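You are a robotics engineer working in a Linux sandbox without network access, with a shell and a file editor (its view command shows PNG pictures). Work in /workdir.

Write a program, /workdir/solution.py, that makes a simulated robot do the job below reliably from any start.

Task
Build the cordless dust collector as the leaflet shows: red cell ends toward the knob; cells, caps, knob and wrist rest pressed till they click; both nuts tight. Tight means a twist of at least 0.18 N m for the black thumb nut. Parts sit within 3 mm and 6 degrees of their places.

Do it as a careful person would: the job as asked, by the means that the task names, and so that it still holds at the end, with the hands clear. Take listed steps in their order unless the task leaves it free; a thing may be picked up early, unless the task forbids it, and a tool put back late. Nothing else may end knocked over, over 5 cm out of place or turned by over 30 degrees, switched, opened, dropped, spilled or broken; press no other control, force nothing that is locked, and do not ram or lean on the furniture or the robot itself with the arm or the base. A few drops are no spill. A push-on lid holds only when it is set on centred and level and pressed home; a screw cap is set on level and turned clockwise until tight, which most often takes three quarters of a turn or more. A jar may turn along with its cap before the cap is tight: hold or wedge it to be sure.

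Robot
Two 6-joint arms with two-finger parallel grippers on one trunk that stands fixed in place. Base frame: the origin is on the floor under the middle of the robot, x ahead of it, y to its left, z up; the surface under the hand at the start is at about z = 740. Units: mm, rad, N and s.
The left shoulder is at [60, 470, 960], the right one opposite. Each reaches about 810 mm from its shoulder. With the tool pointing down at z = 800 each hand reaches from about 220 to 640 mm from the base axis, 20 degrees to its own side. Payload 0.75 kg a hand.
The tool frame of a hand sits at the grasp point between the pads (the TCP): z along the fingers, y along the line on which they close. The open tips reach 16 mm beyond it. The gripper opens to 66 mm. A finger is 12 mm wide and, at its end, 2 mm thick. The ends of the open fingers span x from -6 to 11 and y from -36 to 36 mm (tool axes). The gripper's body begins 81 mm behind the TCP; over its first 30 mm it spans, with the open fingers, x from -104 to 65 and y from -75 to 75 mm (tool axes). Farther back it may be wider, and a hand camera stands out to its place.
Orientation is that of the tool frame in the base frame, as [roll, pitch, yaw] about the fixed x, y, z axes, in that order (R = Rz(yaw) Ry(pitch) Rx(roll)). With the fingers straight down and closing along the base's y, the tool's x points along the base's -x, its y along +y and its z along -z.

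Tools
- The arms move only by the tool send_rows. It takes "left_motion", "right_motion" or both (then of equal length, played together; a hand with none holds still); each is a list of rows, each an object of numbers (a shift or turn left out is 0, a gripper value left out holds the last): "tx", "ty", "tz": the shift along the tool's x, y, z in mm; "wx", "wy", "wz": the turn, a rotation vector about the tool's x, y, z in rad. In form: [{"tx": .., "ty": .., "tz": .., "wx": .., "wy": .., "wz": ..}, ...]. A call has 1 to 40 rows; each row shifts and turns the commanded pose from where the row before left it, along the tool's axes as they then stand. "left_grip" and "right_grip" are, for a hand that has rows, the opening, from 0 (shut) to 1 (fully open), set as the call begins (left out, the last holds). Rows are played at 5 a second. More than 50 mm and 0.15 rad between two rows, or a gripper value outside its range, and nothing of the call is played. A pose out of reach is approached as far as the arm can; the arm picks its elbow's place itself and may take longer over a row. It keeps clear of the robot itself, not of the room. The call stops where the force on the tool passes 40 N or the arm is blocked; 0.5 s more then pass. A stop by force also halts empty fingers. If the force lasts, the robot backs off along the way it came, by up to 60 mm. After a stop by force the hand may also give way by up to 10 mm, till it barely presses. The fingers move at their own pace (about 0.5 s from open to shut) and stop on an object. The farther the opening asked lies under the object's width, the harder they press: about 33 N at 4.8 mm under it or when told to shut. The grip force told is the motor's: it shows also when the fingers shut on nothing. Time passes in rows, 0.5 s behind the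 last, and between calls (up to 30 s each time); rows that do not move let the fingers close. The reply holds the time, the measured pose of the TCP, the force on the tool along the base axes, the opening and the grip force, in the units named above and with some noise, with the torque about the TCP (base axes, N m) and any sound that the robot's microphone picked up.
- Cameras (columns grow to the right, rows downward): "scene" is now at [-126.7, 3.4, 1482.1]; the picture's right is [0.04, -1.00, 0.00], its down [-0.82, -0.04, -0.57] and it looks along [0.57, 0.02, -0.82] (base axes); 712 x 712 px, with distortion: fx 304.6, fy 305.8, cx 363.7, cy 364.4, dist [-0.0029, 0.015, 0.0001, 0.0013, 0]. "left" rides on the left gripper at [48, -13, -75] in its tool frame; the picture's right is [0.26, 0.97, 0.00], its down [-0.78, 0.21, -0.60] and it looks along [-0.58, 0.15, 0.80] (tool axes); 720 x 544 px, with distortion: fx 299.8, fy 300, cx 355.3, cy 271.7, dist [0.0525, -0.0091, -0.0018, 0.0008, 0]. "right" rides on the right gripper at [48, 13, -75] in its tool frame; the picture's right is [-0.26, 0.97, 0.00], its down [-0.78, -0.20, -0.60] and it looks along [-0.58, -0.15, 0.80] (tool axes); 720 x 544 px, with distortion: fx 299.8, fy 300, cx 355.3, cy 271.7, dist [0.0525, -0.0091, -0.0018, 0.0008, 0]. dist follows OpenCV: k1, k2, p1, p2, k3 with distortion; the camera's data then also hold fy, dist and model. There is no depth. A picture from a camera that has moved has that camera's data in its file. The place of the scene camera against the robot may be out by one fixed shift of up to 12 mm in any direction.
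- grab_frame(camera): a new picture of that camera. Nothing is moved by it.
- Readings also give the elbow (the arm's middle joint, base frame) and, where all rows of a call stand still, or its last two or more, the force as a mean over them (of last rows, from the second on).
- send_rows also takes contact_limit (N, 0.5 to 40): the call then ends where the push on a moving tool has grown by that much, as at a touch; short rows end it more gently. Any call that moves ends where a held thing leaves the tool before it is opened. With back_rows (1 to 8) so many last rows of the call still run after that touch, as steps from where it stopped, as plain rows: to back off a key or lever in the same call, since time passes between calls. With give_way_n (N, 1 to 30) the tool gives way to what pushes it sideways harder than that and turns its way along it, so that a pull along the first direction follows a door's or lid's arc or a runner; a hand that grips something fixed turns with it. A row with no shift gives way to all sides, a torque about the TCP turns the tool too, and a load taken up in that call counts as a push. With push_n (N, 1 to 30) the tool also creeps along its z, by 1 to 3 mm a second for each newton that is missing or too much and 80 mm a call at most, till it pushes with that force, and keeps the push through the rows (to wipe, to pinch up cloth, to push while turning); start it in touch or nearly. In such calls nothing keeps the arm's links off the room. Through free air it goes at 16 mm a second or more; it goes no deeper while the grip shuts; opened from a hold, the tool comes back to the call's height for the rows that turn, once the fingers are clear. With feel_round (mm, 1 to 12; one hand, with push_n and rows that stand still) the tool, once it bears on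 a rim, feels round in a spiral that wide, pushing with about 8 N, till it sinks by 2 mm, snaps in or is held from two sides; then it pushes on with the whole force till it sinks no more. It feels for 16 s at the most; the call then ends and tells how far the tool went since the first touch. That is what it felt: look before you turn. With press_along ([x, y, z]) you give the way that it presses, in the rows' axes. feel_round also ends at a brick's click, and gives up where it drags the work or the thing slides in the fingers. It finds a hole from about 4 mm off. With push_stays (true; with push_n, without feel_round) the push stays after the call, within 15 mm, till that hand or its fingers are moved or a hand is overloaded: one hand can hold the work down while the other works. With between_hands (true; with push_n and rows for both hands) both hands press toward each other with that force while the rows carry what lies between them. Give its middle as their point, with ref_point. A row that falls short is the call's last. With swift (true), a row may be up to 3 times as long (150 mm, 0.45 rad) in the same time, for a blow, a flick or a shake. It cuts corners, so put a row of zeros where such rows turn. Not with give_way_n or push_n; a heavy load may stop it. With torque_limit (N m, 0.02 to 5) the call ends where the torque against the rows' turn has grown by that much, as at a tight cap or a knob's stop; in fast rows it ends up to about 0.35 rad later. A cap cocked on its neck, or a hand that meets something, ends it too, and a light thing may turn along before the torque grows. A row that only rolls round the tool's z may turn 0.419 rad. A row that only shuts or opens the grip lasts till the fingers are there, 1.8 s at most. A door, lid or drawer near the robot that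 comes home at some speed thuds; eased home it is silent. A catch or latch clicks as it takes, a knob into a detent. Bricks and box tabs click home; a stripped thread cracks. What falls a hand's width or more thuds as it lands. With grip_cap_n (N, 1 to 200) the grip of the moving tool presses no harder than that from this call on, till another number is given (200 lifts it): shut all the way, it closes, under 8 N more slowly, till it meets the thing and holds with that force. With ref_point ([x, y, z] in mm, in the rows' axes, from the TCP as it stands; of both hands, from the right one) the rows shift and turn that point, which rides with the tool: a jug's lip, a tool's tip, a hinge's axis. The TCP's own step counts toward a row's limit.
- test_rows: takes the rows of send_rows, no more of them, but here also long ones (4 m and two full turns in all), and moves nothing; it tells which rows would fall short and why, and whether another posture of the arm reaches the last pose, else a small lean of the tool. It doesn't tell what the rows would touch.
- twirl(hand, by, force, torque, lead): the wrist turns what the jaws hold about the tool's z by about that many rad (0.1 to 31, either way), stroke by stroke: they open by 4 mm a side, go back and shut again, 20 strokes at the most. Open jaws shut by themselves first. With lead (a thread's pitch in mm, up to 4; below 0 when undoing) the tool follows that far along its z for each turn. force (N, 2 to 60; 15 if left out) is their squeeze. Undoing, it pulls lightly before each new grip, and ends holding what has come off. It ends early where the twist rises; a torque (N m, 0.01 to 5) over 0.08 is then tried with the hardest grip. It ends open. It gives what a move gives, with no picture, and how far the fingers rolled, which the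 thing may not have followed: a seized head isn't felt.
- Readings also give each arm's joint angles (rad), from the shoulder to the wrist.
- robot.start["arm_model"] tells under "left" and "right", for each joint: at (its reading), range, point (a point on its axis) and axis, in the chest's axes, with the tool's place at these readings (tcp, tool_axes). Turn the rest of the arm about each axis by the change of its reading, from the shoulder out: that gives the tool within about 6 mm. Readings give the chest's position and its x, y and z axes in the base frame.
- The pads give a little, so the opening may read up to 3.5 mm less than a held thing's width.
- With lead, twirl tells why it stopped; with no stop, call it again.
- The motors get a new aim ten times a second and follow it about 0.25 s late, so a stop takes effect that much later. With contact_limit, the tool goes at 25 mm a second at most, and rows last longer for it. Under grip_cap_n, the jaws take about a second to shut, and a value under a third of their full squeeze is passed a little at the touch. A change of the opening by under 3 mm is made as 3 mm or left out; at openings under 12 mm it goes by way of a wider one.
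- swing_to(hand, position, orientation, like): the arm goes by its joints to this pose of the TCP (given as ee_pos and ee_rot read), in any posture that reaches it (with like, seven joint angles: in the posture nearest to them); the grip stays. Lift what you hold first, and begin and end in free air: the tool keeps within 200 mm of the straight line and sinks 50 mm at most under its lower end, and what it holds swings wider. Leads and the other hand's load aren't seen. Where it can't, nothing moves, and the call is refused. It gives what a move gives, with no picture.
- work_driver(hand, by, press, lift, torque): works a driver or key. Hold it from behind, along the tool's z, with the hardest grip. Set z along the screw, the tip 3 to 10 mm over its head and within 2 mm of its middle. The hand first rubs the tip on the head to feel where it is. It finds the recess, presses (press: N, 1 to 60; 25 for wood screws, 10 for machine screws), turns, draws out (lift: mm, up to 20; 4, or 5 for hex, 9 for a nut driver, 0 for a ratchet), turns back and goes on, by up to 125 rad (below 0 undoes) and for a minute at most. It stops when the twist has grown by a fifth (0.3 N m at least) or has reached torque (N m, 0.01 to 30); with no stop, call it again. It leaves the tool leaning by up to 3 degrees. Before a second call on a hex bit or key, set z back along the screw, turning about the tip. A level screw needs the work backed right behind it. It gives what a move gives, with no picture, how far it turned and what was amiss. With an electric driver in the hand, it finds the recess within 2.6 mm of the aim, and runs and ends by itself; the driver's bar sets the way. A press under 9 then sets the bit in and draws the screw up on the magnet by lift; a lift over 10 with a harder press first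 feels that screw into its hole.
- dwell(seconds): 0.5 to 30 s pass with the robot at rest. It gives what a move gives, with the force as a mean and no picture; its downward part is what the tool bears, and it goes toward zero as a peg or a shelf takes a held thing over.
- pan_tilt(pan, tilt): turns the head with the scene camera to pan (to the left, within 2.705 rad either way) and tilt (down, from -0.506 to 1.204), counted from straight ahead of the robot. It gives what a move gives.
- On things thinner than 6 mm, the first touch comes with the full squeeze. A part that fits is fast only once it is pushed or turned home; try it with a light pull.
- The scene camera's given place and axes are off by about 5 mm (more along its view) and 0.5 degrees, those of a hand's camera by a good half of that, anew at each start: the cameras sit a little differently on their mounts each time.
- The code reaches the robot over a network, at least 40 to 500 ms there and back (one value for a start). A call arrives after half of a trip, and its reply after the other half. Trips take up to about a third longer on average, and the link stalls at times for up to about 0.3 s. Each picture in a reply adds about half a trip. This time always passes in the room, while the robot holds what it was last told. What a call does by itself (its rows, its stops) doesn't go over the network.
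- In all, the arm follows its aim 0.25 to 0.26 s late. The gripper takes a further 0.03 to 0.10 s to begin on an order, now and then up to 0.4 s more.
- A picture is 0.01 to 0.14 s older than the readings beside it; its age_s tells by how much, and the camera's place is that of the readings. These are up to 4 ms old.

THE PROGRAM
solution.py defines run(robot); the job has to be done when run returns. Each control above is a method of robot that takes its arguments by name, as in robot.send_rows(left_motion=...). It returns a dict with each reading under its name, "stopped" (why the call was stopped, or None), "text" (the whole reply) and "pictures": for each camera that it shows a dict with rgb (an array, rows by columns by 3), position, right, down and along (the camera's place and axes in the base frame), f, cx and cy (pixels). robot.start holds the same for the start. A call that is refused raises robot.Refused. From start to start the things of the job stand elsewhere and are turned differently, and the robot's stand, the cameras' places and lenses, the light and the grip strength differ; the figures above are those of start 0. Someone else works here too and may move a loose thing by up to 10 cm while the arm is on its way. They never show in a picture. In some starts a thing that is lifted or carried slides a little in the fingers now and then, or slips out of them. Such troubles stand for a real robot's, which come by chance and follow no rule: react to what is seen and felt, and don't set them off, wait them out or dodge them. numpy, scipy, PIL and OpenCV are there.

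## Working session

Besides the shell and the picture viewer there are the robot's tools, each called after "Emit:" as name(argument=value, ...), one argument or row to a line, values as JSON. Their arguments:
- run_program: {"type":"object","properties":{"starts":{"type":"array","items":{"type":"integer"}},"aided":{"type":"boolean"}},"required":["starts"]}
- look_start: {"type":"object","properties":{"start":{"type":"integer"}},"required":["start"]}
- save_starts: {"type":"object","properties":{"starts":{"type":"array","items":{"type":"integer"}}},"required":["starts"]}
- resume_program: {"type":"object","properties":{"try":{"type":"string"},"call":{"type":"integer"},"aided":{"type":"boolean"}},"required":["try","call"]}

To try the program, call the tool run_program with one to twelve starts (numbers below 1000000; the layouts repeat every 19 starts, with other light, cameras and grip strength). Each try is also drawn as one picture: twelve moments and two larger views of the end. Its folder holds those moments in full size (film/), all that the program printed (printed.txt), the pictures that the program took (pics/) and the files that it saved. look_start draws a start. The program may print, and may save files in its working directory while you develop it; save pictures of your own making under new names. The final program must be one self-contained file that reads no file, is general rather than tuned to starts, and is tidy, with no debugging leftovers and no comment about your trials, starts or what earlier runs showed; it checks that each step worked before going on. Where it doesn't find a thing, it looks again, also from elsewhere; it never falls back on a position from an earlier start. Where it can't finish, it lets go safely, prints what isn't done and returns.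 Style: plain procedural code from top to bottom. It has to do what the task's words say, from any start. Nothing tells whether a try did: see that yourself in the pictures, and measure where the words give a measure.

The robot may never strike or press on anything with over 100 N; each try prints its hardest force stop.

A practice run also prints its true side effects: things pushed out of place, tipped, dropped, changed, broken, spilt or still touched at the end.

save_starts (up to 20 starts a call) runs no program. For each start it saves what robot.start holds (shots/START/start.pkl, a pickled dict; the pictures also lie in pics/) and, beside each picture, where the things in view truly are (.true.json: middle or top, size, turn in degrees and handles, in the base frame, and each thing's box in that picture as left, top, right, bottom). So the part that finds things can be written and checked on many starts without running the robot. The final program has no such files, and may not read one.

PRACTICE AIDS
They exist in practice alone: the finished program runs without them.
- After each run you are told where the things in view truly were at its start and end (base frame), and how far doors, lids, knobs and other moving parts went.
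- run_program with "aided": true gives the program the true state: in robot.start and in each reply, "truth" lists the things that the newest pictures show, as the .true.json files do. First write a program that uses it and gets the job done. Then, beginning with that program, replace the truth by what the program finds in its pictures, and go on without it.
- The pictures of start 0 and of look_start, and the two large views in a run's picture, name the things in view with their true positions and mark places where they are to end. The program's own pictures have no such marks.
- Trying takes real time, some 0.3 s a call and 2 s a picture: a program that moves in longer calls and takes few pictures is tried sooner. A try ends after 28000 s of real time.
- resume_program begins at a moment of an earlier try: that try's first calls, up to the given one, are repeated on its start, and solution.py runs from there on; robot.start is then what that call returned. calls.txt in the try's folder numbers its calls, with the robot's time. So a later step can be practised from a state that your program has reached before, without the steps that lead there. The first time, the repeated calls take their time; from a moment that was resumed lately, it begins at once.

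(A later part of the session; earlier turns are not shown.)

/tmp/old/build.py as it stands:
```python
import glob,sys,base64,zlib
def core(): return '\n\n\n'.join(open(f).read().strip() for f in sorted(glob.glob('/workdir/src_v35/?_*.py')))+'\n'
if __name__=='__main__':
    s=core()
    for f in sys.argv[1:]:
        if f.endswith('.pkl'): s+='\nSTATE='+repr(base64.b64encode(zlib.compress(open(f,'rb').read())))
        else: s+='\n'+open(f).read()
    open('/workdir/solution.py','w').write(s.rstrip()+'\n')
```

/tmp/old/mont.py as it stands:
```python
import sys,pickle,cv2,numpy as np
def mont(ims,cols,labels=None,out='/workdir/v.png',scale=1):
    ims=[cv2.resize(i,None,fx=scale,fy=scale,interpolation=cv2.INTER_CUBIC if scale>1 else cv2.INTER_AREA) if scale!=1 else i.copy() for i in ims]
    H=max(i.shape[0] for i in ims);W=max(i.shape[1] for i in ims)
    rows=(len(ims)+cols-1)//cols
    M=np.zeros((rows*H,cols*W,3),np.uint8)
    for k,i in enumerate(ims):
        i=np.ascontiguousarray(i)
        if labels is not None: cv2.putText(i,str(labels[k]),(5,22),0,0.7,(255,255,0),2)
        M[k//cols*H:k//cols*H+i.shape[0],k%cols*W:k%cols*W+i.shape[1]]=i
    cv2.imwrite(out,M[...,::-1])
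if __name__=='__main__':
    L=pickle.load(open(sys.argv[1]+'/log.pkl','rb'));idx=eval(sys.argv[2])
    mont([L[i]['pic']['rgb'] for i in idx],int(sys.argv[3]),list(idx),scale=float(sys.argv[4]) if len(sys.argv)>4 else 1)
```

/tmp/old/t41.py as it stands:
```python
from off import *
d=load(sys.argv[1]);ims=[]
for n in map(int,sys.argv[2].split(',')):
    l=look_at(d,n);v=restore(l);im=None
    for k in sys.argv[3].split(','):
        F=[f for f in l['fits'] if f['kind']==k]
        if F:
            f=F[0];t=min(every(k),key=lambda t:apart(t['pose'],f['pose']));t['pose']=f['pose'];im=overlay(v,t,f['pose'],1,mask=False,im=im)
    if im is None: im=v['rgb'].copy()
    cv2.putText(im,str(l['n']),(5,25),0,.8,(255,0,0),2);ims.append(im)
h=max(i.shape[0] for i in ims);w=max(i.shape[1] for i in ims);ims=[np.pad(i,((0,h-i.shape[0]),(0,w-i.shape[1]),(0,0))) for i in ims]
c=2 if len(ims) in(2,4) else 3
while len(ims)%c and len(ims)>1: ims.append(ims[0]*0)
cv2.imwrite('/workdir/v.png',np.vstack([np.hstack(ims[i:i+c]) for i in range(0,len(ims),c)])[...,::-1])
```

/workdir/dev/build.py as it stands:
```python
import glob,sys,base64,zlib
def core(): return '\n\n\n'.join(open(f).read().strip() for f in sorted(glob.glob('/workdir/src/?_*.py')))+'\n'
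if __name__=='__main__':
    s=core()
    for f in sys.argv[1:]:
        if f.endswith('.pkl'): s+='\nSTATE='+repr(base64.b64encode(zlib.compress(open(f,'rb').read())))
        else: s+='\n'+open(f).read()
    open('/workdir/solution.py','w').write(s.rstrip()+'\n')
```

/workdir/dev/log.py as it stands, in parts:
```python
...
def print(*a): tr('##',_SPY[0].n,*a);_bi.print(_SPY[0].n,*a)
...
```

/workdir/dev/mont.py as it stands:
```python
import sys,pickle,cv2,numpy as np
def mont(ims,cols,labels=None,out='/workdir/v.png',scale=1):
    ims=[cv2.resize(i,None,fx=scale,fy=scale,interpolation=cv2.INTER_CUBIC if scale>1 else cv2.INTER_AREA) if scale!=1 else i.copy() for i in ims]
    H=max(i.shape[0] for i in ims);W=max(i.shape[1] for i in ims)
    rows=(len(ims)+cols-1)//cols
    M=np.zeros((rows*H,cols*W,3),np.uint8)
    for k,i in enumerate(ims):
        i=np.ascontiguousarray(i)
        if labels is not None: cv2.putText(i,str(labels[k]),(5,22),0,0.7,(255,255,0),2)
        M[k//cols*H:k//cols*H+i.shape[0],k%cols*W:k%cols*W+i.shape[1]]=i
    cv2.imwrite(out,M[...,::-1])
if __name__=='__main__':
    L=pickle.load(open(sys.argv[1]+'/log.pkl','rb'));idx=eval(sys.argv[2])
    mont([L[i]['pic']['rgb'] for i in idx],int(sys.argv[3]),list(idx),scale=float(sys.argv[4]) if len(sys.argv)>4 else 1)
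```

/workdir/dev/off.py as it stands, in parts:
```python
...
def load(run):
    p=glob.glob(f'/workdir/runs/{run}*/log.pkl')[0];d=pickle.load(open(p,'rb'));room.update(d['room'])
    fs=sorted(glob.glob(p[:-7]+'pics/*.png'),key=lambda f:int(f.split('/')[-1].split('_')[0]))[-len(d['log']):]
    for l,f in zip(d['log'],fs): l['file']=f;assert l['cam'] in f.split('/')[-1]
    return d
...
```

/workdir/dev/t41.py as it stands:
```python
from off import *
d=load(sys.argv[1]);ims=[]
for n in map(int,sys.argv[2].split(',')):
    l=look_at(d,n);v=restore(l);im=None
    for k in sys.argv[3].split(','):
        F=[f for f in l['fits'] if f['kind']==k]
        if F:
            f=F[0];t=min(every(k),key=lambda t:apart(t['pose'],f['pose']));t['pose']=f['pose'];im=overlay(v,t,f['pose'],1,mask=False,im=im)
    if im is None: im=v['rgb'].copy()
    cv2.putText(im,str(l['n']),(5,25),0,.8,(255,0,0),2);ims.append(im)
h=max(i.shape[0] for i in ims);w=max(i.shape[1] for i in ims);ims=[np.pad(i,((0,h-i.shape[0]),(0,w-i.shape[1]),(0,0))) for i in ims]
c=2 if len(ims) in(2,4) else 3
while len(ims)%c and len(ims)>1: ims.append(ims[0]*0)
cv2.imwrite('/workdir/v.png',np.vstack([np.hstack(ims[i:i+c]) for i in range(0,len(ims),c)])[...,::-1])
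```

View /workdir/runs/038_start49/film.png

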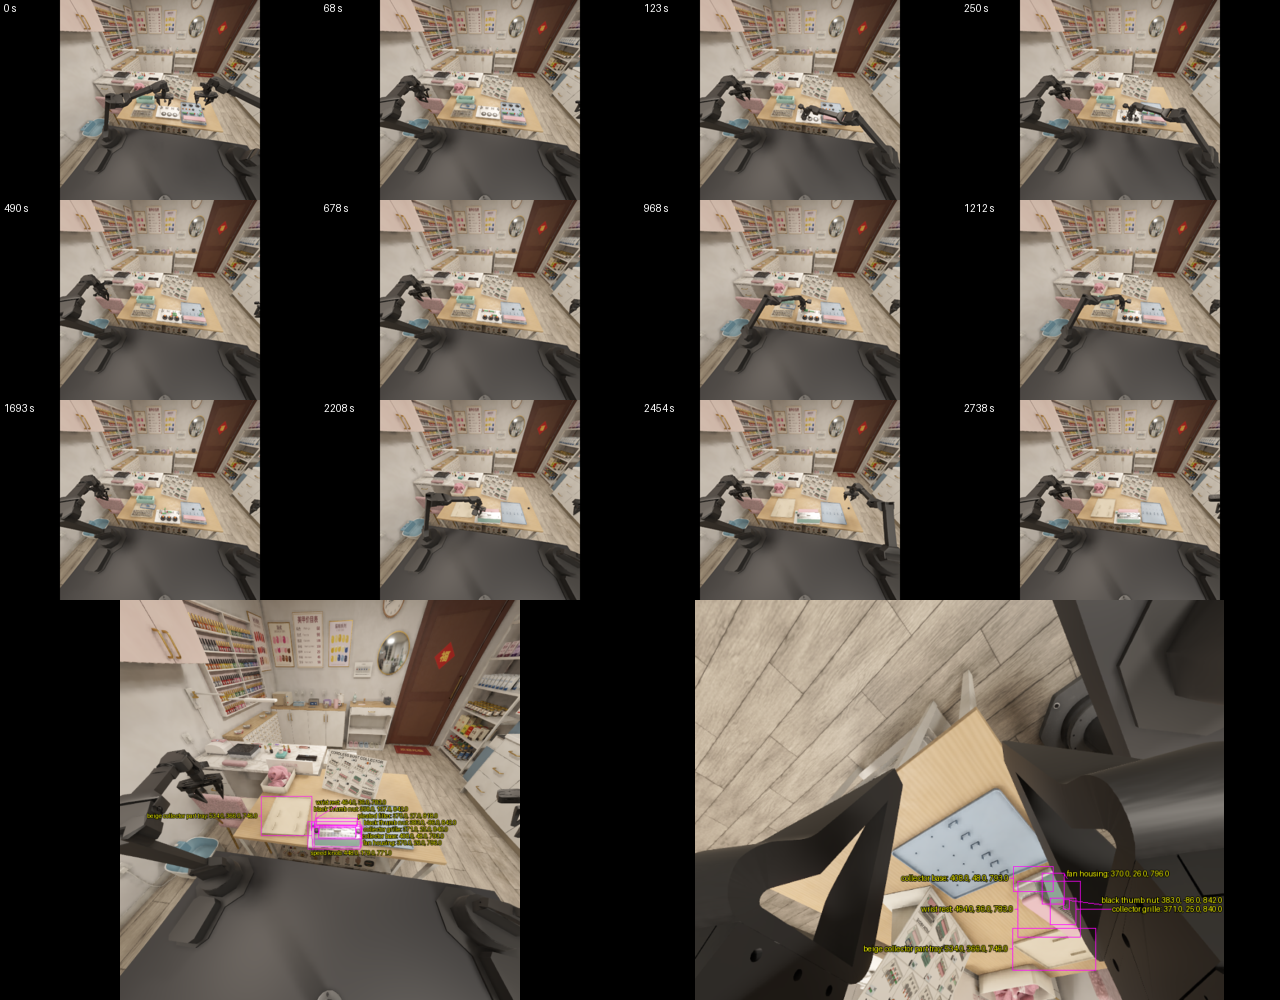

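```bash
cd /workdir && cat > dev/t60.py <<'E'
from off import *
for p in sorted(glob.glob('/workdir/runs/03[2-9]*/log.pkl')+glob.glob('/workdir/runs/0[4-9]*/log.pkl')):
    t=open(p[:-7]+'trace.txt').read() if glob.glob(p[:-7]+'trace.txt') else ''
    if 'left the tool' not in t and 'slipped' not in t: continue
    d=pickle.load(open(p,'rb'))
    for i,c in enumerate(d['calls']):
        r=c['reply']
        if 'left the tool' in str(r.get('stopped')):
            h='left' if 'left hand' in r['stopped'] or 'left_grip' in c['args'] else 'right'
            pl=[x for x in d['plays'] if x['n']==c['n']]
            L=[l for l in d['log'] if l['n']<=c['n']][-1]
            h=[k for k,a in L['arms'].items() if not a['parked']][0]
            prev=d['calls'][i-1]['reply']
            print(p.split('/')[-2],c['n'],h,np.array(prev.get(h+'_ee_pos',[0,0,0])),'->',np.array(r[h+'_ee_pos']),r['stopped'][:30],[l for l in r['text'].split('\n') if 'heard' in l])
E
cd dev && python3 t60.py 2>&1 | cut -c1-220; ls /workdir/runs | wc -l
```

```text
034_start45 200 right [0 0 0] -> [ 464.2 -255.9  891.3] stopped in row 4 (right hand): []
035_start40 844 left [281.   47.  856.4] -> [291.1  42.1 857.2] stopped in row 39 (left hand): []
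035_start41 207 right [0 0 0] -> [ 498.8 -440.1  859.2] stopped in row 4 (right hand): []
035_start43 517 left [381.4 405.4 905.4] -> [422.1 146.3 910.3] stopped in row 17 (left hand): []
035_start48 247 right [0 0 0] -> [ 502.3 -453.5  888.9] stopped in row 4 (right hand): []
038_start45 304 right [0 0 0] -> [ 435.7 -517.5  875.4] stopped in row 5 (right hand): []
038_start45 340 right [0 0 0] -> [ 463.  -347.4  793.5] stopped in row 1 (right hand): []
038_start49 218 left [432.5 -28.8 779.4] -> [433.3 -30.  807.3] stopped in row 4 (left hand):  []
038_start49 884 left [465.1  64.9 843.1] -> [461.7  68.1 869.8] stopped in row 2 (left hand):  []
038_start49 1075 left [0 0 0] -> [601.8 367.9 947.6] stopped in row 5 (left hand):  []
038_start49 1277 left [369.6 132.8 856. ] -> [375.4 131.2 857.1] stopped in row 38 (left hand): []
70
```

```bash
cd /workdir && grep -vE '^  (push|off_seat|TEXT|stroke|at |held)' runs/038_start45/trace.txt | cut -c1-190 | sed -n '1,110p'
```

```text
FOUND None base[464.0 -54.0 760.0]
CALIB 10 [0.5 0.8 0.6 0.7 0.7 1.6]
FOUND None tray[492.0 260.0 740.0] tray[458.0 -326.0 740.0] housing[606.0 270.0 744.0] rest[378.0 -350.0 744.0] filter[490.0 260.0 752.0]
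FOUND None grille[384.0 264.0 752.0] rotor[612.0 -450.0 740.0] rotor[616.0 -362.0 740.0] rotor[614.0 -272.0 740.0] cell[472.0 -266.0 756.0] cell[470.0 -356.0 756.0] cell[440.0 -520.0 748.8] 
CP 28 get_ready
DRAG? 5.5 1 (-60+0j) 4.2
 grasp 33 [0.0 -1.1 0.1 -0.4 0.1 -0.3] 25.0
  base 1.00/224 [-4.5 -2.4 0.4 -0.0 0.1 -0.0]
 dragged [-58.1 -1.0] 4.1
DRAG? 1.0 2 (-20+0j) -2.9
CP 39 arrange ('rotor', 'cap', 'cell', 'knob', 'rest')
PLAN rotor cost 0.6 right lean 15 along 0 [612.0 -450.0] ->  [-86.0 40.0] call 39 t 91.9
 notice 42 rotor True 0.82/150 [612.0 -450.0 740.0] [-5.7 6.3 3.3] tilt 0.0
DROPPED 51 rotor [503.0 -42.2 866.9]
## 51 Trying again: let go on purpose.
TRUTH [613.0 -266.0 753.0] tilt 0 yaw -92.0 [610.0 -354.0 753.0] tilt 0 yaw -92.0 [556.0 -135.0 749.0] tilt 0 yaw -59.0
PLAN rotor cost 0.6 right lean 15 along 0 [609.2 -355.9] ->  [-86.0 40.0] call 57 t 124.8
RECOVERED rotor
CP 87 install rotor
PLAN rotor cost 0.2 right lean 8 along 0 [611.9 -267.7] ->  [50.0 40.0] call 87 t 181.5
DROPPED 98 rotor [470.6 -116.7 866.0]
## 98 Trying again: let go on purpose.
TRUTH [537.0 -177.0 751.0] tilt 5 yaw -67.0 [423.0 36.0 781.0] tilt 0 yaw -43.0 [559.0 -130.0 749.0] tilt 0 yaw -65.0
 confirm 106 rotor False 0.36/9 [470.5 -116.8 760.0] [0.0 0.0 0.0] tilt 0.0
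 confirm 110 rotor True 0.74/70 [540.0 -168.0 744.0] [-3.1 -10.0 -1.1] tilt 0.0
PLAN rotor cost 0.0 right lean 0 along 0 [536.9 -178.0] ->  [-18.0 40.0] call 110 t 219.8
 notice 112 rotor False 0.74/95 [536.9 -178.0 742.9] [0.0 0.0 0.0] tilt 0.0
## 112 Trying again: the rotor is not where it was.
 confirm 119 rotor True 0.71/60 [536.9 -178.0 742.9] [0.8 0.3 -0.7] tilt 0.0
PLAN rotor cost 0.3 right lean 8 along 0 [537.6 -177.7] ->  [50.0 40.0] call 119 t 239.7
 notice 121 rotor False 0.77/95 [537.6 -177.7 742.3] [0.0 0.0 0.0] tilt 0.0
## 121 Trying again: the rotor is not where it was.
 confirm 128 rotor True 0.74/68 [537.6 -177.7 742.3] [-0.4 -0.7 -0.3] tilt 0.0
PLAN rotor cost 5.3 right lean 8 along 0 [537.3 -178.4] ->  [50.0 40.0] call 128 t 260.1
 notice 130 rotor True 0.75/94 [537.3 -178.4 742.0] [-0.2 0.5 -0.9] tilt 1.0
 notice 133 rotor False 0.75/99 [537.1 -177.9 741.1] [0.0 0.0 0.0] tilt 1.0
## 133 Trying again: the rotor is not where it was.
SKIPPED rotor
CP 138 install rotor
 confirm 140 rotor True 0.74/71 [537.1 -177.9 741.1] [0.5 0.1 0.2] tilt 1.0
PLAN rotor cost 10.7 right lean 16 along 0 [537.6 -177.8] ->  [50.0 40.0] call 140 t 289.9
CP 167 install rotor
PLAN cap cost 0.6 right lean 15 along 0 [536.0 -332.0] ->  [-86.0 40.0] call 167 t 331.1
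DROPPED 179 cap [524.3 -158.8 869.2]
## 179 Trying again: let go on purpose.
TRUTH [538.0 -245.0 751.0] tilt 0 yaw -91.0 [537.0 -289.0 751.0] tilt 0 yaw -92.0 [522.0 -276.0 751.0] tilt 0 yaw 27.0
PLAN cap cost 0.6 right lean 15 along 0 [535.6 -288.7] ->  [-86.0 40.0] call 185 t 362.5
RECOVERED cap
CP 209 install cap
PLAN cap cost 0.0 right lean 0 along 0 [536.5 -246.1] ->  [-18.0 40.0] call 209 t 393.7
DROPPED 221 cap [484.0 -107.7 871.9]
## 221 Trying again: let go on purpose.
TRUTH [518.0 -185.0 747.0] tilt 0 yaw -86.0 [424.0 34.0 798.0] tilt 0 yaw -57.0 [515.0 -277.0 751.0] tilt 0 yaw 27.0
 confirm 229 cap False 0.24/4 [484.0 -107.7 760.0] [0.0 0.0 0.0] tilt 0.0
 confirm 233 cap True 1.00/16 [516.0 -278.0 744.0] [-1.1 1.3 -0.4] tilt 0.0
PLAN cap cost 0.0 right lean 0 along 0 [514.9 -276.7] ->  [-18.0 40.0] call 233 t 431.1
 grasp 238 [0.7 0.3 1.6 0.0 -0.4 0.3] 16.7
RECOVERED cap
CP 256 install cap
 confirm 259 cap False 0.31/5 [484.0 -107.7 760.0] [0.0 0.0 0.0] tilt 0.0
 confirm 263 cap True 1.00/16 [522.0 -184.0 744.0] [-3.7 -1.6 -0.8] tilt 0.0
PLAN cap cost 3.2 right lean 15 along 0 [518.3 -185.6] ->  [50.0 40.0] call 263 t 466.5
 replan
PLAN cap cost 5.0 right lean 27 along 0 [517.7 -184.5] ->  [50.0 40.0] call 265 t 470.7
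 replan
PLAN cap cost 6.8 right lean 37 along 0 [518.0 -184.8] ->  [50.0 40.0] call 268 t 475.1
CP 295 install cap
PLAN cell cost 0.0 right lean 0 along 0 [440.0 -520.0] ->  [56.0 -54.0] call 295 t 521.0
 notice 298 cell True 0.97/78 [440.0 -520.0 748.8] [-9.4 3.9 -1.5] tilt 0.0
 grasp 301 [0.8 -0.7 -0.4 -0.1 -0.1 0.1] 16.6
## 304 Trying again: the cell slipped out.
PLAN cell cost 0.1 right lean 0 along 0 [463.9 -263.9] ->  [56.0 -54.0] call 311 t 549.7
 grasp 318 [0.1 -0.1 -0.3 -0.2 -0.3 0.3] 16.6
DROPPED 324 cell [342.9 -117.2 859.2]
## 324 Trying again: let go on purpose.
TRUTH [396.0 -182.0 769.0] tilt 101 yaw -58.0 [463.0 -351.0 757.0] tilt 4 yaw -92.0 [435.0 -510.0 749.0] tilt 61 yaw 178.0
PLAN cell cost 0.1 right lean 1 along 0 [461.7 -350.9] ->  [56.0 -54.0] call 331 t 582.4
 grasp 337 [-1.0 -0.7 -0.7 -0.2 0.3 0.2] 16.6
## 339 Trying again: the cell is not in the fingers as it should be.
## 340 Trying again: the cell slipped out.
 confirm 349 cell True 0.98/47 [461.9 -350.8 755.7] [0.0 4.2 1.7] tilt 1.0
PLAN cell cost 5.1 right lean 1 along 0 [461.9 -346.6] ->  [56.0 -54.0] call 349 t 613.5
 grasp 356 [0.4 -0.4 -0.5 -0.1 0.0 0.0] 16.6
RECOVERED cell
CP 375 install cell
 confirm 378 cell False 0.00/0 [461.9 -350.8 755.7] [0.0 0.0 0.0] tilt 2.0
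 confirm 382 cell True 1.00/49 [446.0 -510.0 748.8] [-13.7 -0.5 -1.3] tilt 1.0
PLAN cell cost 23.7 right lean 1 along 0 [432.3 -510.5] ->  [-18.0 -54.0] call 382 t 658.5
 grasp 387 [1.3 -0.6 0.2 -0.1 -0.3 0.4] 16.6
DROPPED 393 cell [355.0 -64.9 880.2]
## 393 Trying again: let go on purpose.
TRUTH [381.0 -217.0 761.0] tilt 151 yaw 0.0 [342.0 -117.0 773.0] tilt 34 yaw -85.0 [393.0 -137.0 769.0] tilt 48 yaw -17.0
 confirm 401 cell False 0.29/12 [356.0 -63.6 768.8] [0.0 0.0 0.0] tilt 0.0
 confirm 405 cell True 1.00/49 [396.0 -142.0 768.8] [-2.3 5.4 -0.3] tilt 0.0
PLAN cell cost 2.0 right lean 0 along 0 [393.7 -136.6] ->  [-18.0 -54.0] call 405 t 697.7
 replan
PLAN cell cost 3.2 right lean 5 along 0 [392.7 -136.3] ->  [-92.0 -54.0] call 407 t 702.7
 replan
PLAN cell cost 3.6 right lean 9 along 0 [395.1 -137.5] ->  [-92.0 -54.0] call 410 t 711.0
 grasp 416 [0.2 0.8 0.2 0.2 -0.0 -0.1] 16.6
RECOVERED cell
CP 430 install cell
 confirm 433 cell False 0.33/15 [356.0 -63.6 768.8] [0.0 0.0 0.0] tilt 0.0
 confirm 437 cell True 0.94/16 [334.0 -78.0 768.8] [9.1 -33.8 -0.0] tilt 0.0
PLAN cell cost 4.1 right lean 0 along 0 [343.1 -111.8] ->  [-18.0 -54.0] call 437 t 751.3
 replan
PLAN cell cost 5.1 right lean 21 along 0 [342.5 -113.3] ->  [-18.0 -54.0] call 439 t 754.4
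 replan
PLAN cell cost 24.1 right lean 0 along 0 [342.7 -117.5] ->  [-18.0 -54.0] call 442 t 758.5
 grasp 451 [0.2 1.2 -1.1 0.1 -0.1 0.1] 16.6
```

```bash
cd /workdir && awk '/grasp 451/{f=1} f' runs/038_start45/trace.txt | cut -c1-190 | head -50; cd dev; python3 t41.py 038_start45 456,470,476,520,526,544 base,cell
```

```text
 grasp 451 [0.2 1.2 -1.1 0.1 -0.1 0.1] 16.6
  TEXT 454 heard: pop, thud
## 456 Trying again: the base is not where it was.
TRACED [14.1 -38.0 -0.3 0.1 -0.2 -1.9]
  base 0.81/392 [-1.1 -3.2 3.2 0.0 -0.8 -0.5]
PLAN cell cost 4.1 right lean 2 along 0 [300.6 -128.6] ->  [-18.0 -54.0] call 474 t 816.2
 notice 476 cell False 0.07/3 [300.6 -128.6 775.7] [0.0 0.0 0.0] tilt 2.0
## 476 Trying again: the cell is not where it was.
 confirm 483 cell False 0.26/13 [300.6 -128.6 775.7] [0.0 0.0 0.0] tilt 2.0
 confirm 487 cell True 0.94/47 [352.0 -108.0 768.8] [-9.7 -7.2 3.5] tilt 1.0
PLAN cell cost 6.8 right lean 9 along -15 [342.3 -115.2] -> stop [-18.0 -54.0] call 487 t 842.5
 grasp 493 [-0.5 -0.7 0.3 -0.2 0.3 -0.0] 16.6
  held 0.68/63 [1.0 -0.4 0.6 0.1 -2.1 -0.7]
PLAN cell cost 0.2 right lean 7 along 0 [336.9 -18.4] ->  [-18.0 -54.0] call 503 t 865.1
 replan
PLAN cell cost 22.6 right lean 7 along 0 [340.1 -16.6] ->  [-18.0 -54.0] call 506 t 869.2
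 grasp 512 [0.6 -2.7 -1.9 -0.0 -0.2 -0.2] 16.6
  push 5 524 [0.4 -0.0 8.0] -> [-0.6 -0.2 6.0] F [0.4 1.4 6.0]
  TEXT 525 the right : [-0.1, 0.0, -4.1] | heard: snap | row 3 (right hand): sank
## 526 Trying again: the base is not where it was.
  TEXT 528 heard: pop, thud
TRACED [49.1 -73.2 -4.5 -0.2 0.8 -12.1]
## 544 Trying again: the base is not where it was.
TRACED [-35.1 -95.8 0.0 0.0 -0.0 9.8]
## 552 Trying again: the base is not where it was.
TRACED [-0.0 0.2 -0.0 -0.0 0.0 0.0]
## 560 Trying again: the base is not where it was.
TRACED [-0.4 0.0 0.0 0.0 -0.0 -0.1]
## 568 Trying again: the base is not where it was.
TRACED [0.4 0.0 -0.0 -0.0 0.0 0.1]
## 576 Trying again: the base is not where it was.
TRACED [-0.2 0.0 0.0 0.0 -0.0 -0.1]
## 584 Trying again: the base is not where it was.
TRACED [0.3 -0.0 -0.0 -0.0 0.0 0.0]
## 592 Trying again: the base is not where it was.
TRACED [0.1 0.1 -0.0 0.0 0.0 0.1]
## 600 Trying again: the base is not where it was.
TRACED [-0.8 -0.3 0.0 0.0 -0.0 -0.1]
## 608 Trying again: the base is not where it was.
## 608 Gave up: the base is not where it was. Not fitted: cell, knob, rest, housing, filter, grille, nut.
CP 610 free_hands
cpu 62.637231688
```

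View /workdir/v.png

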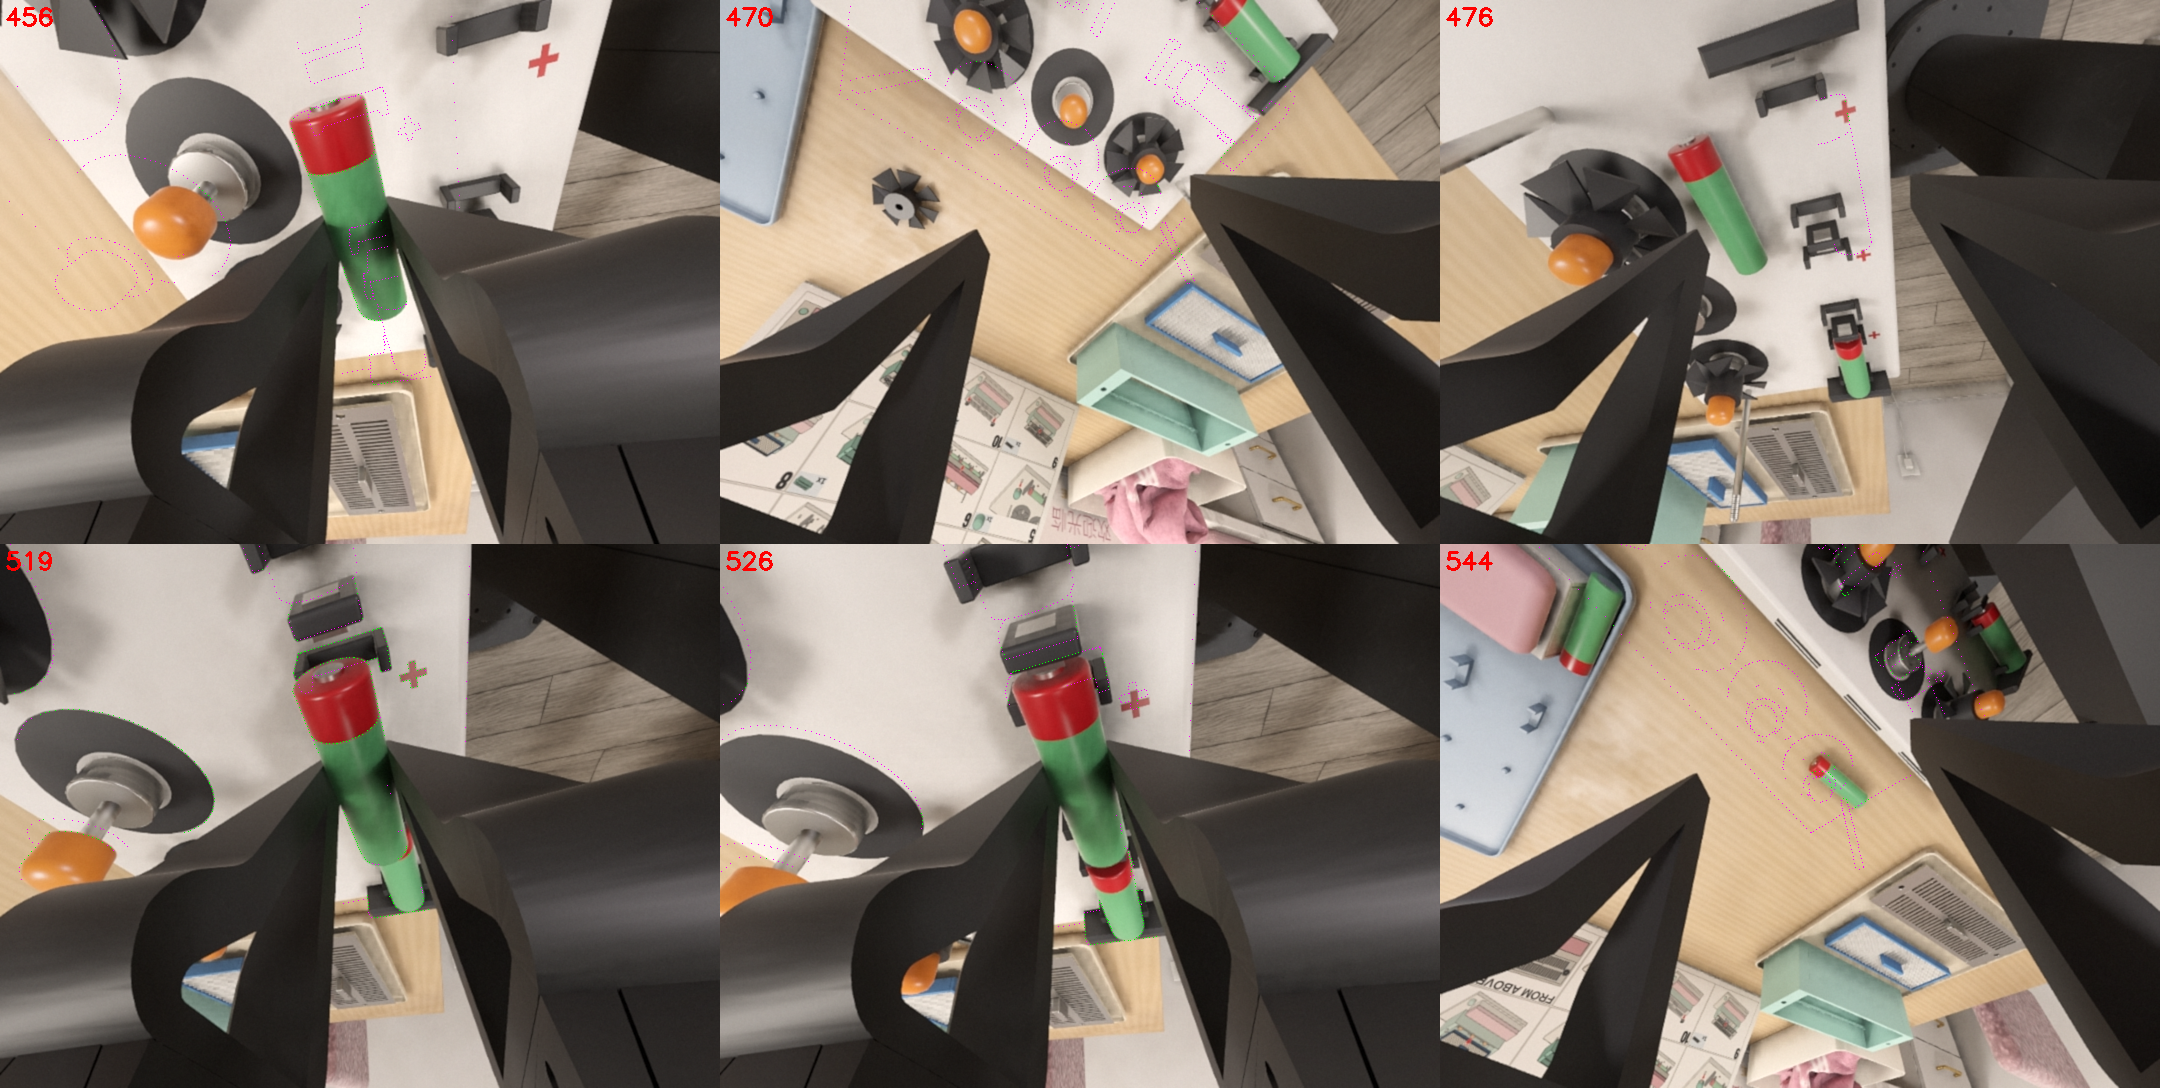

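```bash
cd /workdir && grep -vE '^  (push|off_seat|stroke|at )' runs/038_start50/trace.txt | awk '/DROPPED 105/{f=1} f' | cut -c1-170 | head -130
```

```text
DROPPED 105 rotor [347.0 -28.6 865.2]
## 105 Trying again: let go on purpose.
TRUTH [436.0 -63.0 776.0] tilt 16 yaw 120.0 [608.0 -131.0 759.0] tilt 22 yaw -152.0 [483.0 -27.0 781.0] tilt 0 yaw -53.0
 confirm 113 rotor True 0.80/44 [347.2 -28.0 760.0] [-1.9 -0.6 0.1] tilt 0.0
PLAN rotor cost 3.0 right lean 15 along 0 [345.3 -28.6] ->  [-86.0 40.0] call 113 t 207.6
 notice 115 rotor True 0.66/55 [345.3 -28.6 760.1] [0.7 0.5 -2.2] tilt 0.0
 notice 118 rotor True 0.66/63 [345.9 -28.2 758.0] [-0.3 -1.4 0.2] tilt 0.0
 grasp 124 [1.3 -0.8 -1.6 -0.1 -0.3 0.0] 24.8
## 126 Trying again: the rotor is not in the fingers as it should be.
  base 0.93/330 [-1.0 1.9 -0.1 0.0 0.0 0.8]
PLAN rotor cost 4.5 right lean 27 along 0 [342.8 -26.1] ->  [-86.0 40.0] call 141 t 254.4
 notice 146 rotor False 0.69/67 [345.9 -28.5 759.0] [0.0 0.0 0.0] tilt 0.0
## 146 Trying again: the rotor is not where it was.
 confirm 153 rotor True 0.71/41 [345.9 -28.5 759.0] [-1.9 0.0 -0.2] tilt 0.0
PLAN rotor cost 3.7 left lean 21 along 0 [344.0 -28.5] ->  [-86.0 40.0] call 153 t 281.0
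 notice 156 rotor False 0.80/16 [344.0 -28.5 758.8] [0.0 0.0 0.0] tilt 0.0
## 156 Trying again: the rotor is not where it was.
SKIPPED rotor
CP 161 install rotor
 confirm 163 rotor True 0.72/44 [344.0 -28.5 758.8] [0.1 0.9 0.1] tilt 0.0
PLAN rotor cost 8.1 right lean 8 along 0 [344.0 -27.6] ->  [-86.0 40.0] call 163 t 310.1
 notice 165 rotor True 0.68/44 [344.0 -27.6 758.9] [0.2 -1.1 -2.2] tilt 0.0
## 170 Trying again: the rotor is not in the fingers as it should be.
  base 0.96/355 [-1.9 3.0 -0.0 0.1 -0.0 0.1]
PLAN rotor cost 8.0 right lean 8 along 0 [339.8 -23.8] ->  [-86.0 40.0] call 185 t 346.5
 notice 187 rotor True 0.68/43 [339.8 -23.8 756.7] [2.8 -1.4 -0.7] tilt 1.0
 grasp 192 [0.9 -0.6 -2.7 0.0 -0.1 -0.1] 25.1
## 194 Trying again: the rotor is not in the fingers as it should be.
  base 0.94/347 [-2.3 6.6 0.1 0.0 0.0 1.8]
PLAN rotor cost 9.3 right lean 22 along 0 [334.9 -18.8] ->  [-86.0 40.0] call 209 t 385.1
 notice 211 rotor True 0.71/40 [334.9 -18.8 756.3] [5.3 -4.4 0.8] tilt 1.0
 replan
PLAN rotor cost 3.5 right lean 7 along 0 [340.2 -23.2] ->  [-86.0 40.0] call 211 t 389.7
 notice 214 rotor True 0.61/37 [340.2 -23.2 757.1] [-1.8 -0.3 -0.6] tilt 1.0
 replan
PLAN rotor cost 5.3 left lean 26 along 0 [338.3 -23.5] ->  [-86.0 40.0] call 214 t 397.7
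 notice 222 rotor True 0.72/70 [339.6 -22.4 758.5] [0.1 0.8 1.3] tilt 1.0
  TEXT 223 left hand out of reach, approached as far as the arm can: row 13 (row 13: joint 6 at its end (1 is at the shoulder); short by 17.0 mm and 0.105 rad)
  TEXT 224 left hand out of reach, approached as far as the arm can: row 1 (row 1: joint 6 at its end (1 is at the shoulder); short by 30.0 mm and 0.087 rad)
  TEXT 225 left hand out of reach, approached as far as the arm can: row 1 (row 1: joint 6 at its end (1 is at the shoulder); short by 13.0 mm and 0.087 rad)
  TEXT 226 left hand out of reach, approached as far as the arm can: row 1 (row 1: joint 6 at its end (1 is at the shoulder); short by 11.0 mm and 0.087 rad)
  TEXT 227 left hand out of reach, approached as far as the arm can: row 1 (row 1: joint 6 at its end (1 is at the shoulder); short by 11.0 mm and 0.087 rad)
## 227 Trying again: the fingers did not get down beside the rotor.
  base 0.96/357 [-0.7 7.7 -0.1 -0.0 0.0 -3.4]
PLAN rotor cost 8.7 right lean 16 along 0 [340.5 -8.7] ->  [-86.0 40.0] call 233 t 448.3
 notice 235 rotor False 0.64/60 [340.5 -8.7 759.8] [0.0 0.0 0.0] tilt 1.0
## 235 Trying again: the rotor is not where it was.
 confirm 242 rotor True 0.76/51 [340.5 -8.7 759.8] [-0.7 -0.9 -0.3] tilt 1.0
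PLAN rotor cost 8.8 left lean 15 along 0 [339.7 -9.6] ->  [-86.0 40.0] call 242 t 468.6
 notice 245 rotor True 0.62/54 [339.7 -9.6 759.5] [0.5 -0.2 -0.2] tilt 1.0
## 252 Trying again: the rotor is not in the fingers as it should be.
  base 0.98/363 [-2.0 5.1 -0.0 0.0 -0.1 -0.9]
 confirm 260 rotor True 0.73/47 [340.3 -9.8 759.3] [-2.5 5.5 -0.2] tilt 1.0
PLAN rotor cost 13.0 right lean 8 along 0 [337.7 -4.3] ->  [-86.0 40.0] call 260 t 507.4
 notice 262 rotor False 0.62/50 [337.7 -4.3 759.1] [0.0 0.0 0.0] tilt 1.0
## 262 Trying again: the rotor is not where it was.
 confirm 269 rotor True 0.73/48 [337.7 -4.3 759.1] [-0.1 0.8 -0.6] tilt 1.0
PLAN rotor cost 13.2 right lean 1 along 0 [337.6 -3.5] ->  [-86.0 40.0] call 269 t 528.0
 notice 271 rotor False 0.66/33 [337.6 -3.5 758.5] [0.0 0.0 0.0] tilt 1.0
## 271 Trying again: the rotor is not where it was.
 confirm 278 rotor True 0.73/35 [337.6 -3.5 758.5] [0.1 -0.4 -0.1] tilt 1.0
PLAN rotor cost 13.5 right lean 16 along 0 [337.7 -3.9] ->  [-86.0 40.0] call 278 t 548.0
 notice 280 rotor False 0.67/28 [337.7 -3.9 758.4] [0.0 0.0 0.0] tilt 1.0
## 280 Trying again: the rotor is not where it was.
 confirm 287 rotor False 0.75/47 [337.7 -3.9 758.4] [0.0 0.0 0.0] tilt 1.0
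 confirm 291 rotor True 0.89/94 [624.0 -50.0 740.0] [8.8 2.1 0.8] tilt 0.0
PLAN rotor cost 4.5 right lean 42 along 0 [632.8 -47.9] ->  [-18.0 40.0] call 291 t 574.2
 notice 293 rotor True 0.66/103 [632.8 -47.9 740.8] [2.0 0.1 1.3] tilt 0.0
 grasp 298 [-1.6 0.5 -1.3 0.2 0.3 0.1] 24.3
  held 0.49/60 [0.2 0.5 -0.4 -0.0 0.2 -0.0]
  held 0.59/71 [-0.2 -0.1 -0.1 -0.1 -0.1 0.2]
  held 0.62/70 [-0.0 0.1 -0.0 -0.1 0.0 0.2]
CP 315 install rotor
PLAN cap cost 0.6 right lean 15 along 0 [516.0 -242.0] ->  [50.0 40.0] call 315 t 603.6
  TEXT 328 heard: thud
DROPPED 329 cap [521.7 -108.9 871.2]
## 329 Trying again: let go on purpose.
TRUTH [520.0 -202.0 751.0] tilt 0 yaw -90.0 [559.0 -215.0 751.0] tilt 0 yaw 7.0 [521.0 -288.0 751.0] tilt 0 yaw -90.0
PLAN cap cost 0.6 right lean 15 along 0 [522.5 -284.7] ->  [50.0 40.0] call 335 t 634.1
  TEXT 355 heard: snap
RECOVERED cap
CP 359 install cap
PLAN cap cost 0.6 right lean 8 along 0 [523.2 -198.1] ->  [-18.0 40.0] call 359 t 665.2
  TEXT 366 right hand out of reach, approached as far as the arm can: row 22 (row 22: joint 6 at its end (1 is at the shoulder); short by 7.0 mm and 0.105 rad)
  TEXT 367 right hand out of reach, approached as far as the arm can: row 1 (row 1: joint 6 at its end (1 is at the shoulder); short by 21.0 mm and 0.087 rad)
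  TEXT 368 right hand out of reach, approached as far as the arm can: row 1 (row 1: joint 6 at its end (1 is at the shoulder); short by 8.0 mm and 0.087 rad)
  TEXT 369 right hand out of reach, approached as far as the arm can: row 1 (row 1: joint 6 at its end (1 is at the shoulder); short by 8.0 mm and 0.087 rad)
  TEXT 370 right hand out of reach, approached as far as the arm can: row 1 (row 1: joint 6 at its end (1 is at the shoulder); short by 8.0 mm and 0.087 rad)
## 370 Trying again: the fingers did not get down beside the cap.
PLAN cap cost 5.5 right lean 0 along 0 [520.0 -198.9] ->  [-18.0 40.0] call 376 t 705.2
 grasp 384 [-0.7 1.9 0.3 0.8 0.0 0.1] 16.7
  TEXT 389 heard: thud
DROPPED 390 cap [409.0 -0.3 858.2]
## 390 Trying again: let go on purpose.
TRUTH [462.0 -49.0 767.0] tilt 0 yaw -50.0 [557.0 -215.0 751.0] tilt 0 yaw 7.0 [475.0 -6.0 798.0] tilt 0 yaw -62.0
 confirm 400 cap False 0.06/1 [408.4 0.3 760.0] [0.0 0.0 0.0] tilt 0.0
 confirm 405 cap True 1.00/16 [558.0 -214.0 744.0] [0.7 3.1 -0.2] tilt 0.0
PLAN cap cost 0.2 right lean 8 along 0 [558.7 -210.9] ->  [-18.0 40.0] call 405 t 764.0
  TEXT 427 heard: snap
RECOVERED cap
CP 431 install cap
 confirm 435 cap True 1.00/11 [408.4 0.3 760.0] [-3.2 -3.4 30.0] tilt 8.0
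PLAN cap cost 7.2 right lean 14 along 0 [405.2 -3.1] ->  [-18.0 40.0] call 435 t 806.4
 notice 438 cap False 0.00/0 [405.2 -3.1 790.0] [0.0 0.0 0.0] tilt 8.0
## 438 Trying again: the cap is not where it was.
 confirm 445 cap False 1.00/10 [405.2 -3.1 790.0] [0.0 0.0 0.0] tilt 8.0
 confirm 449 cap True 1.00/13 [464.0 -46.0 760.0] [-3.2 0.4 -0.4] tilt 0.0
PLAN cap cost 0.6 right lean 8 along 0 [460.8 -45.6] ->  [-86.0 40.0] call 449 t 836.2
  TEXT 465 heard: snap
CP 469 install cap
PLAN cell cost 0.2 right lean 0 along 0 [450.0 -400.0] ->  [-92.0 -54.0] call 469 t 864.9
 grasp 475 [-1.4 0.9 0.4 -0.4 -0.0 -0.3] 16.5
  TEXT 480 heard: thud
DROPPED 481 cell [407.2 -204.0 878.9]
## 481 Trying again: let go on purpose.
TRUTH [445.0 -220.0 757.0] tilt 2 yaw -90.0 [445.0 -310.0 757.0] tilt 11 yaw -91.0
PLAN cell cost 0.3 right lean 0 along 0 [448.0 -310.0] ->  [-92.0 -54.0] call 487 t 896.0
 grasp 494 [0.6 0.3 0.6 0.1 0.1 0.3] 16.5
  TEXT 508 heard: snap
RECOVERED cell
CP 512 install cell
PLAN cell cost 0.3 right lean 4 along 0 [449.6 -219.0] ->  [-18.0 -54.0] call 512 t 932.1
 grasp 520 [0.7 0.9 0.5 0.1 -0.2 0.1] 16.5
  TEXT 525 heard: thud
DROPPED 526 cell [422.8 -128.5 878.0]
## 526 Trying again: let go on purpose.
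TRUTH [350.0 -150.0 749.0] tilt 54 yaw 179.0 [332.0 -102.0 773.0] tilt 11 yaw 0.0 [399.0 -250.0 753.0] tilt 128 yaw 83.0
 confirm 534 cell False 0.07/3 [423.9 -127.9 768.8] [0.0 0.0 0.0] tilt 0.0
 confirm 539 cell False 0.13/6 [588.0 198.0 756.0] [0.0 0.0 0.0] tilt 0.0
 confirm 543 cell True 1.00/47 [348.0 -146.0 748.8] [1.2 -0.7 -1.3] tilt 2.0
```

```bash
cd /workdir && grep -vE '^  (push|off_seat|stroke|at )' runs/038_start50/trace.txt | awk '/confirm 543/{f=1} f' | cut -c1-150 | head -14; cd dev; python3 t41.py 038_start50 113,115,126,291,543,545 rotor,cell
```

```text
 confirm 543 cell True 1.00/47 [348.0 -146.0 748.8] [1.2 -0.7 -1.3] tilt 2.0
PLAN cell cost 24.4 right lean 2 along 0 [349.2 -146.7] ->  [-18.0 -54.0] call 543 t 995.4
  TEXT 548 row 4 (right hand): the force on the tool passed its limit at 40 N (the readings are from after the stop)
## 548 Trying again: the fingers did not get down beside the cell.
PLAN cell cost 29.4 right lean 1 along 0 [347.9 -147.9] ->  [-18.0 -54.0] call 554 t 1019.7
## 558 Trying again: the fingers did not get down beside the cell.
  TEXT 559 row 1 (right hand): the force on the tool passed its limit at 52 N (the readings are from after the stop)
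PLAN cell cost 34.4 right lean 2 along 0 [347.9 -147.7] ->  [-18.0 -54.0] call 564 t 1042.4
## 568 Trying again: the fingers did not get down beside the cell.
  TEXT 569 row 2 (right hand): the force on the tool passed its limit at 55 N (the readings are from after the stop)
SKIPPED cell
CP 574 install cell
PLAN cell cost 39.4 right lean 2 along 0 [347.4 -147.6] ->  [56.0 -54.0] call 574 t 1065.2
## 579 Trying again: the fingers did not get down beside the cell.Traceback (most recent call last):
  File "/workdir/dev/t41.py", line 8, in <module>
    f=F[0];t=min(every(k),key=lambda t:apart(t['pose'],f['pose']));t['pose']=f['pose'];im=overlay(v,t,f['pose'],1,mask=False,im=im)
             ~~~^^^^^^^^^^^^^^^^^^^^^^^^^^^^^^^^^^^^^^^^^^^^^^^^^^
ValueError: min() iterable argument is empty
```

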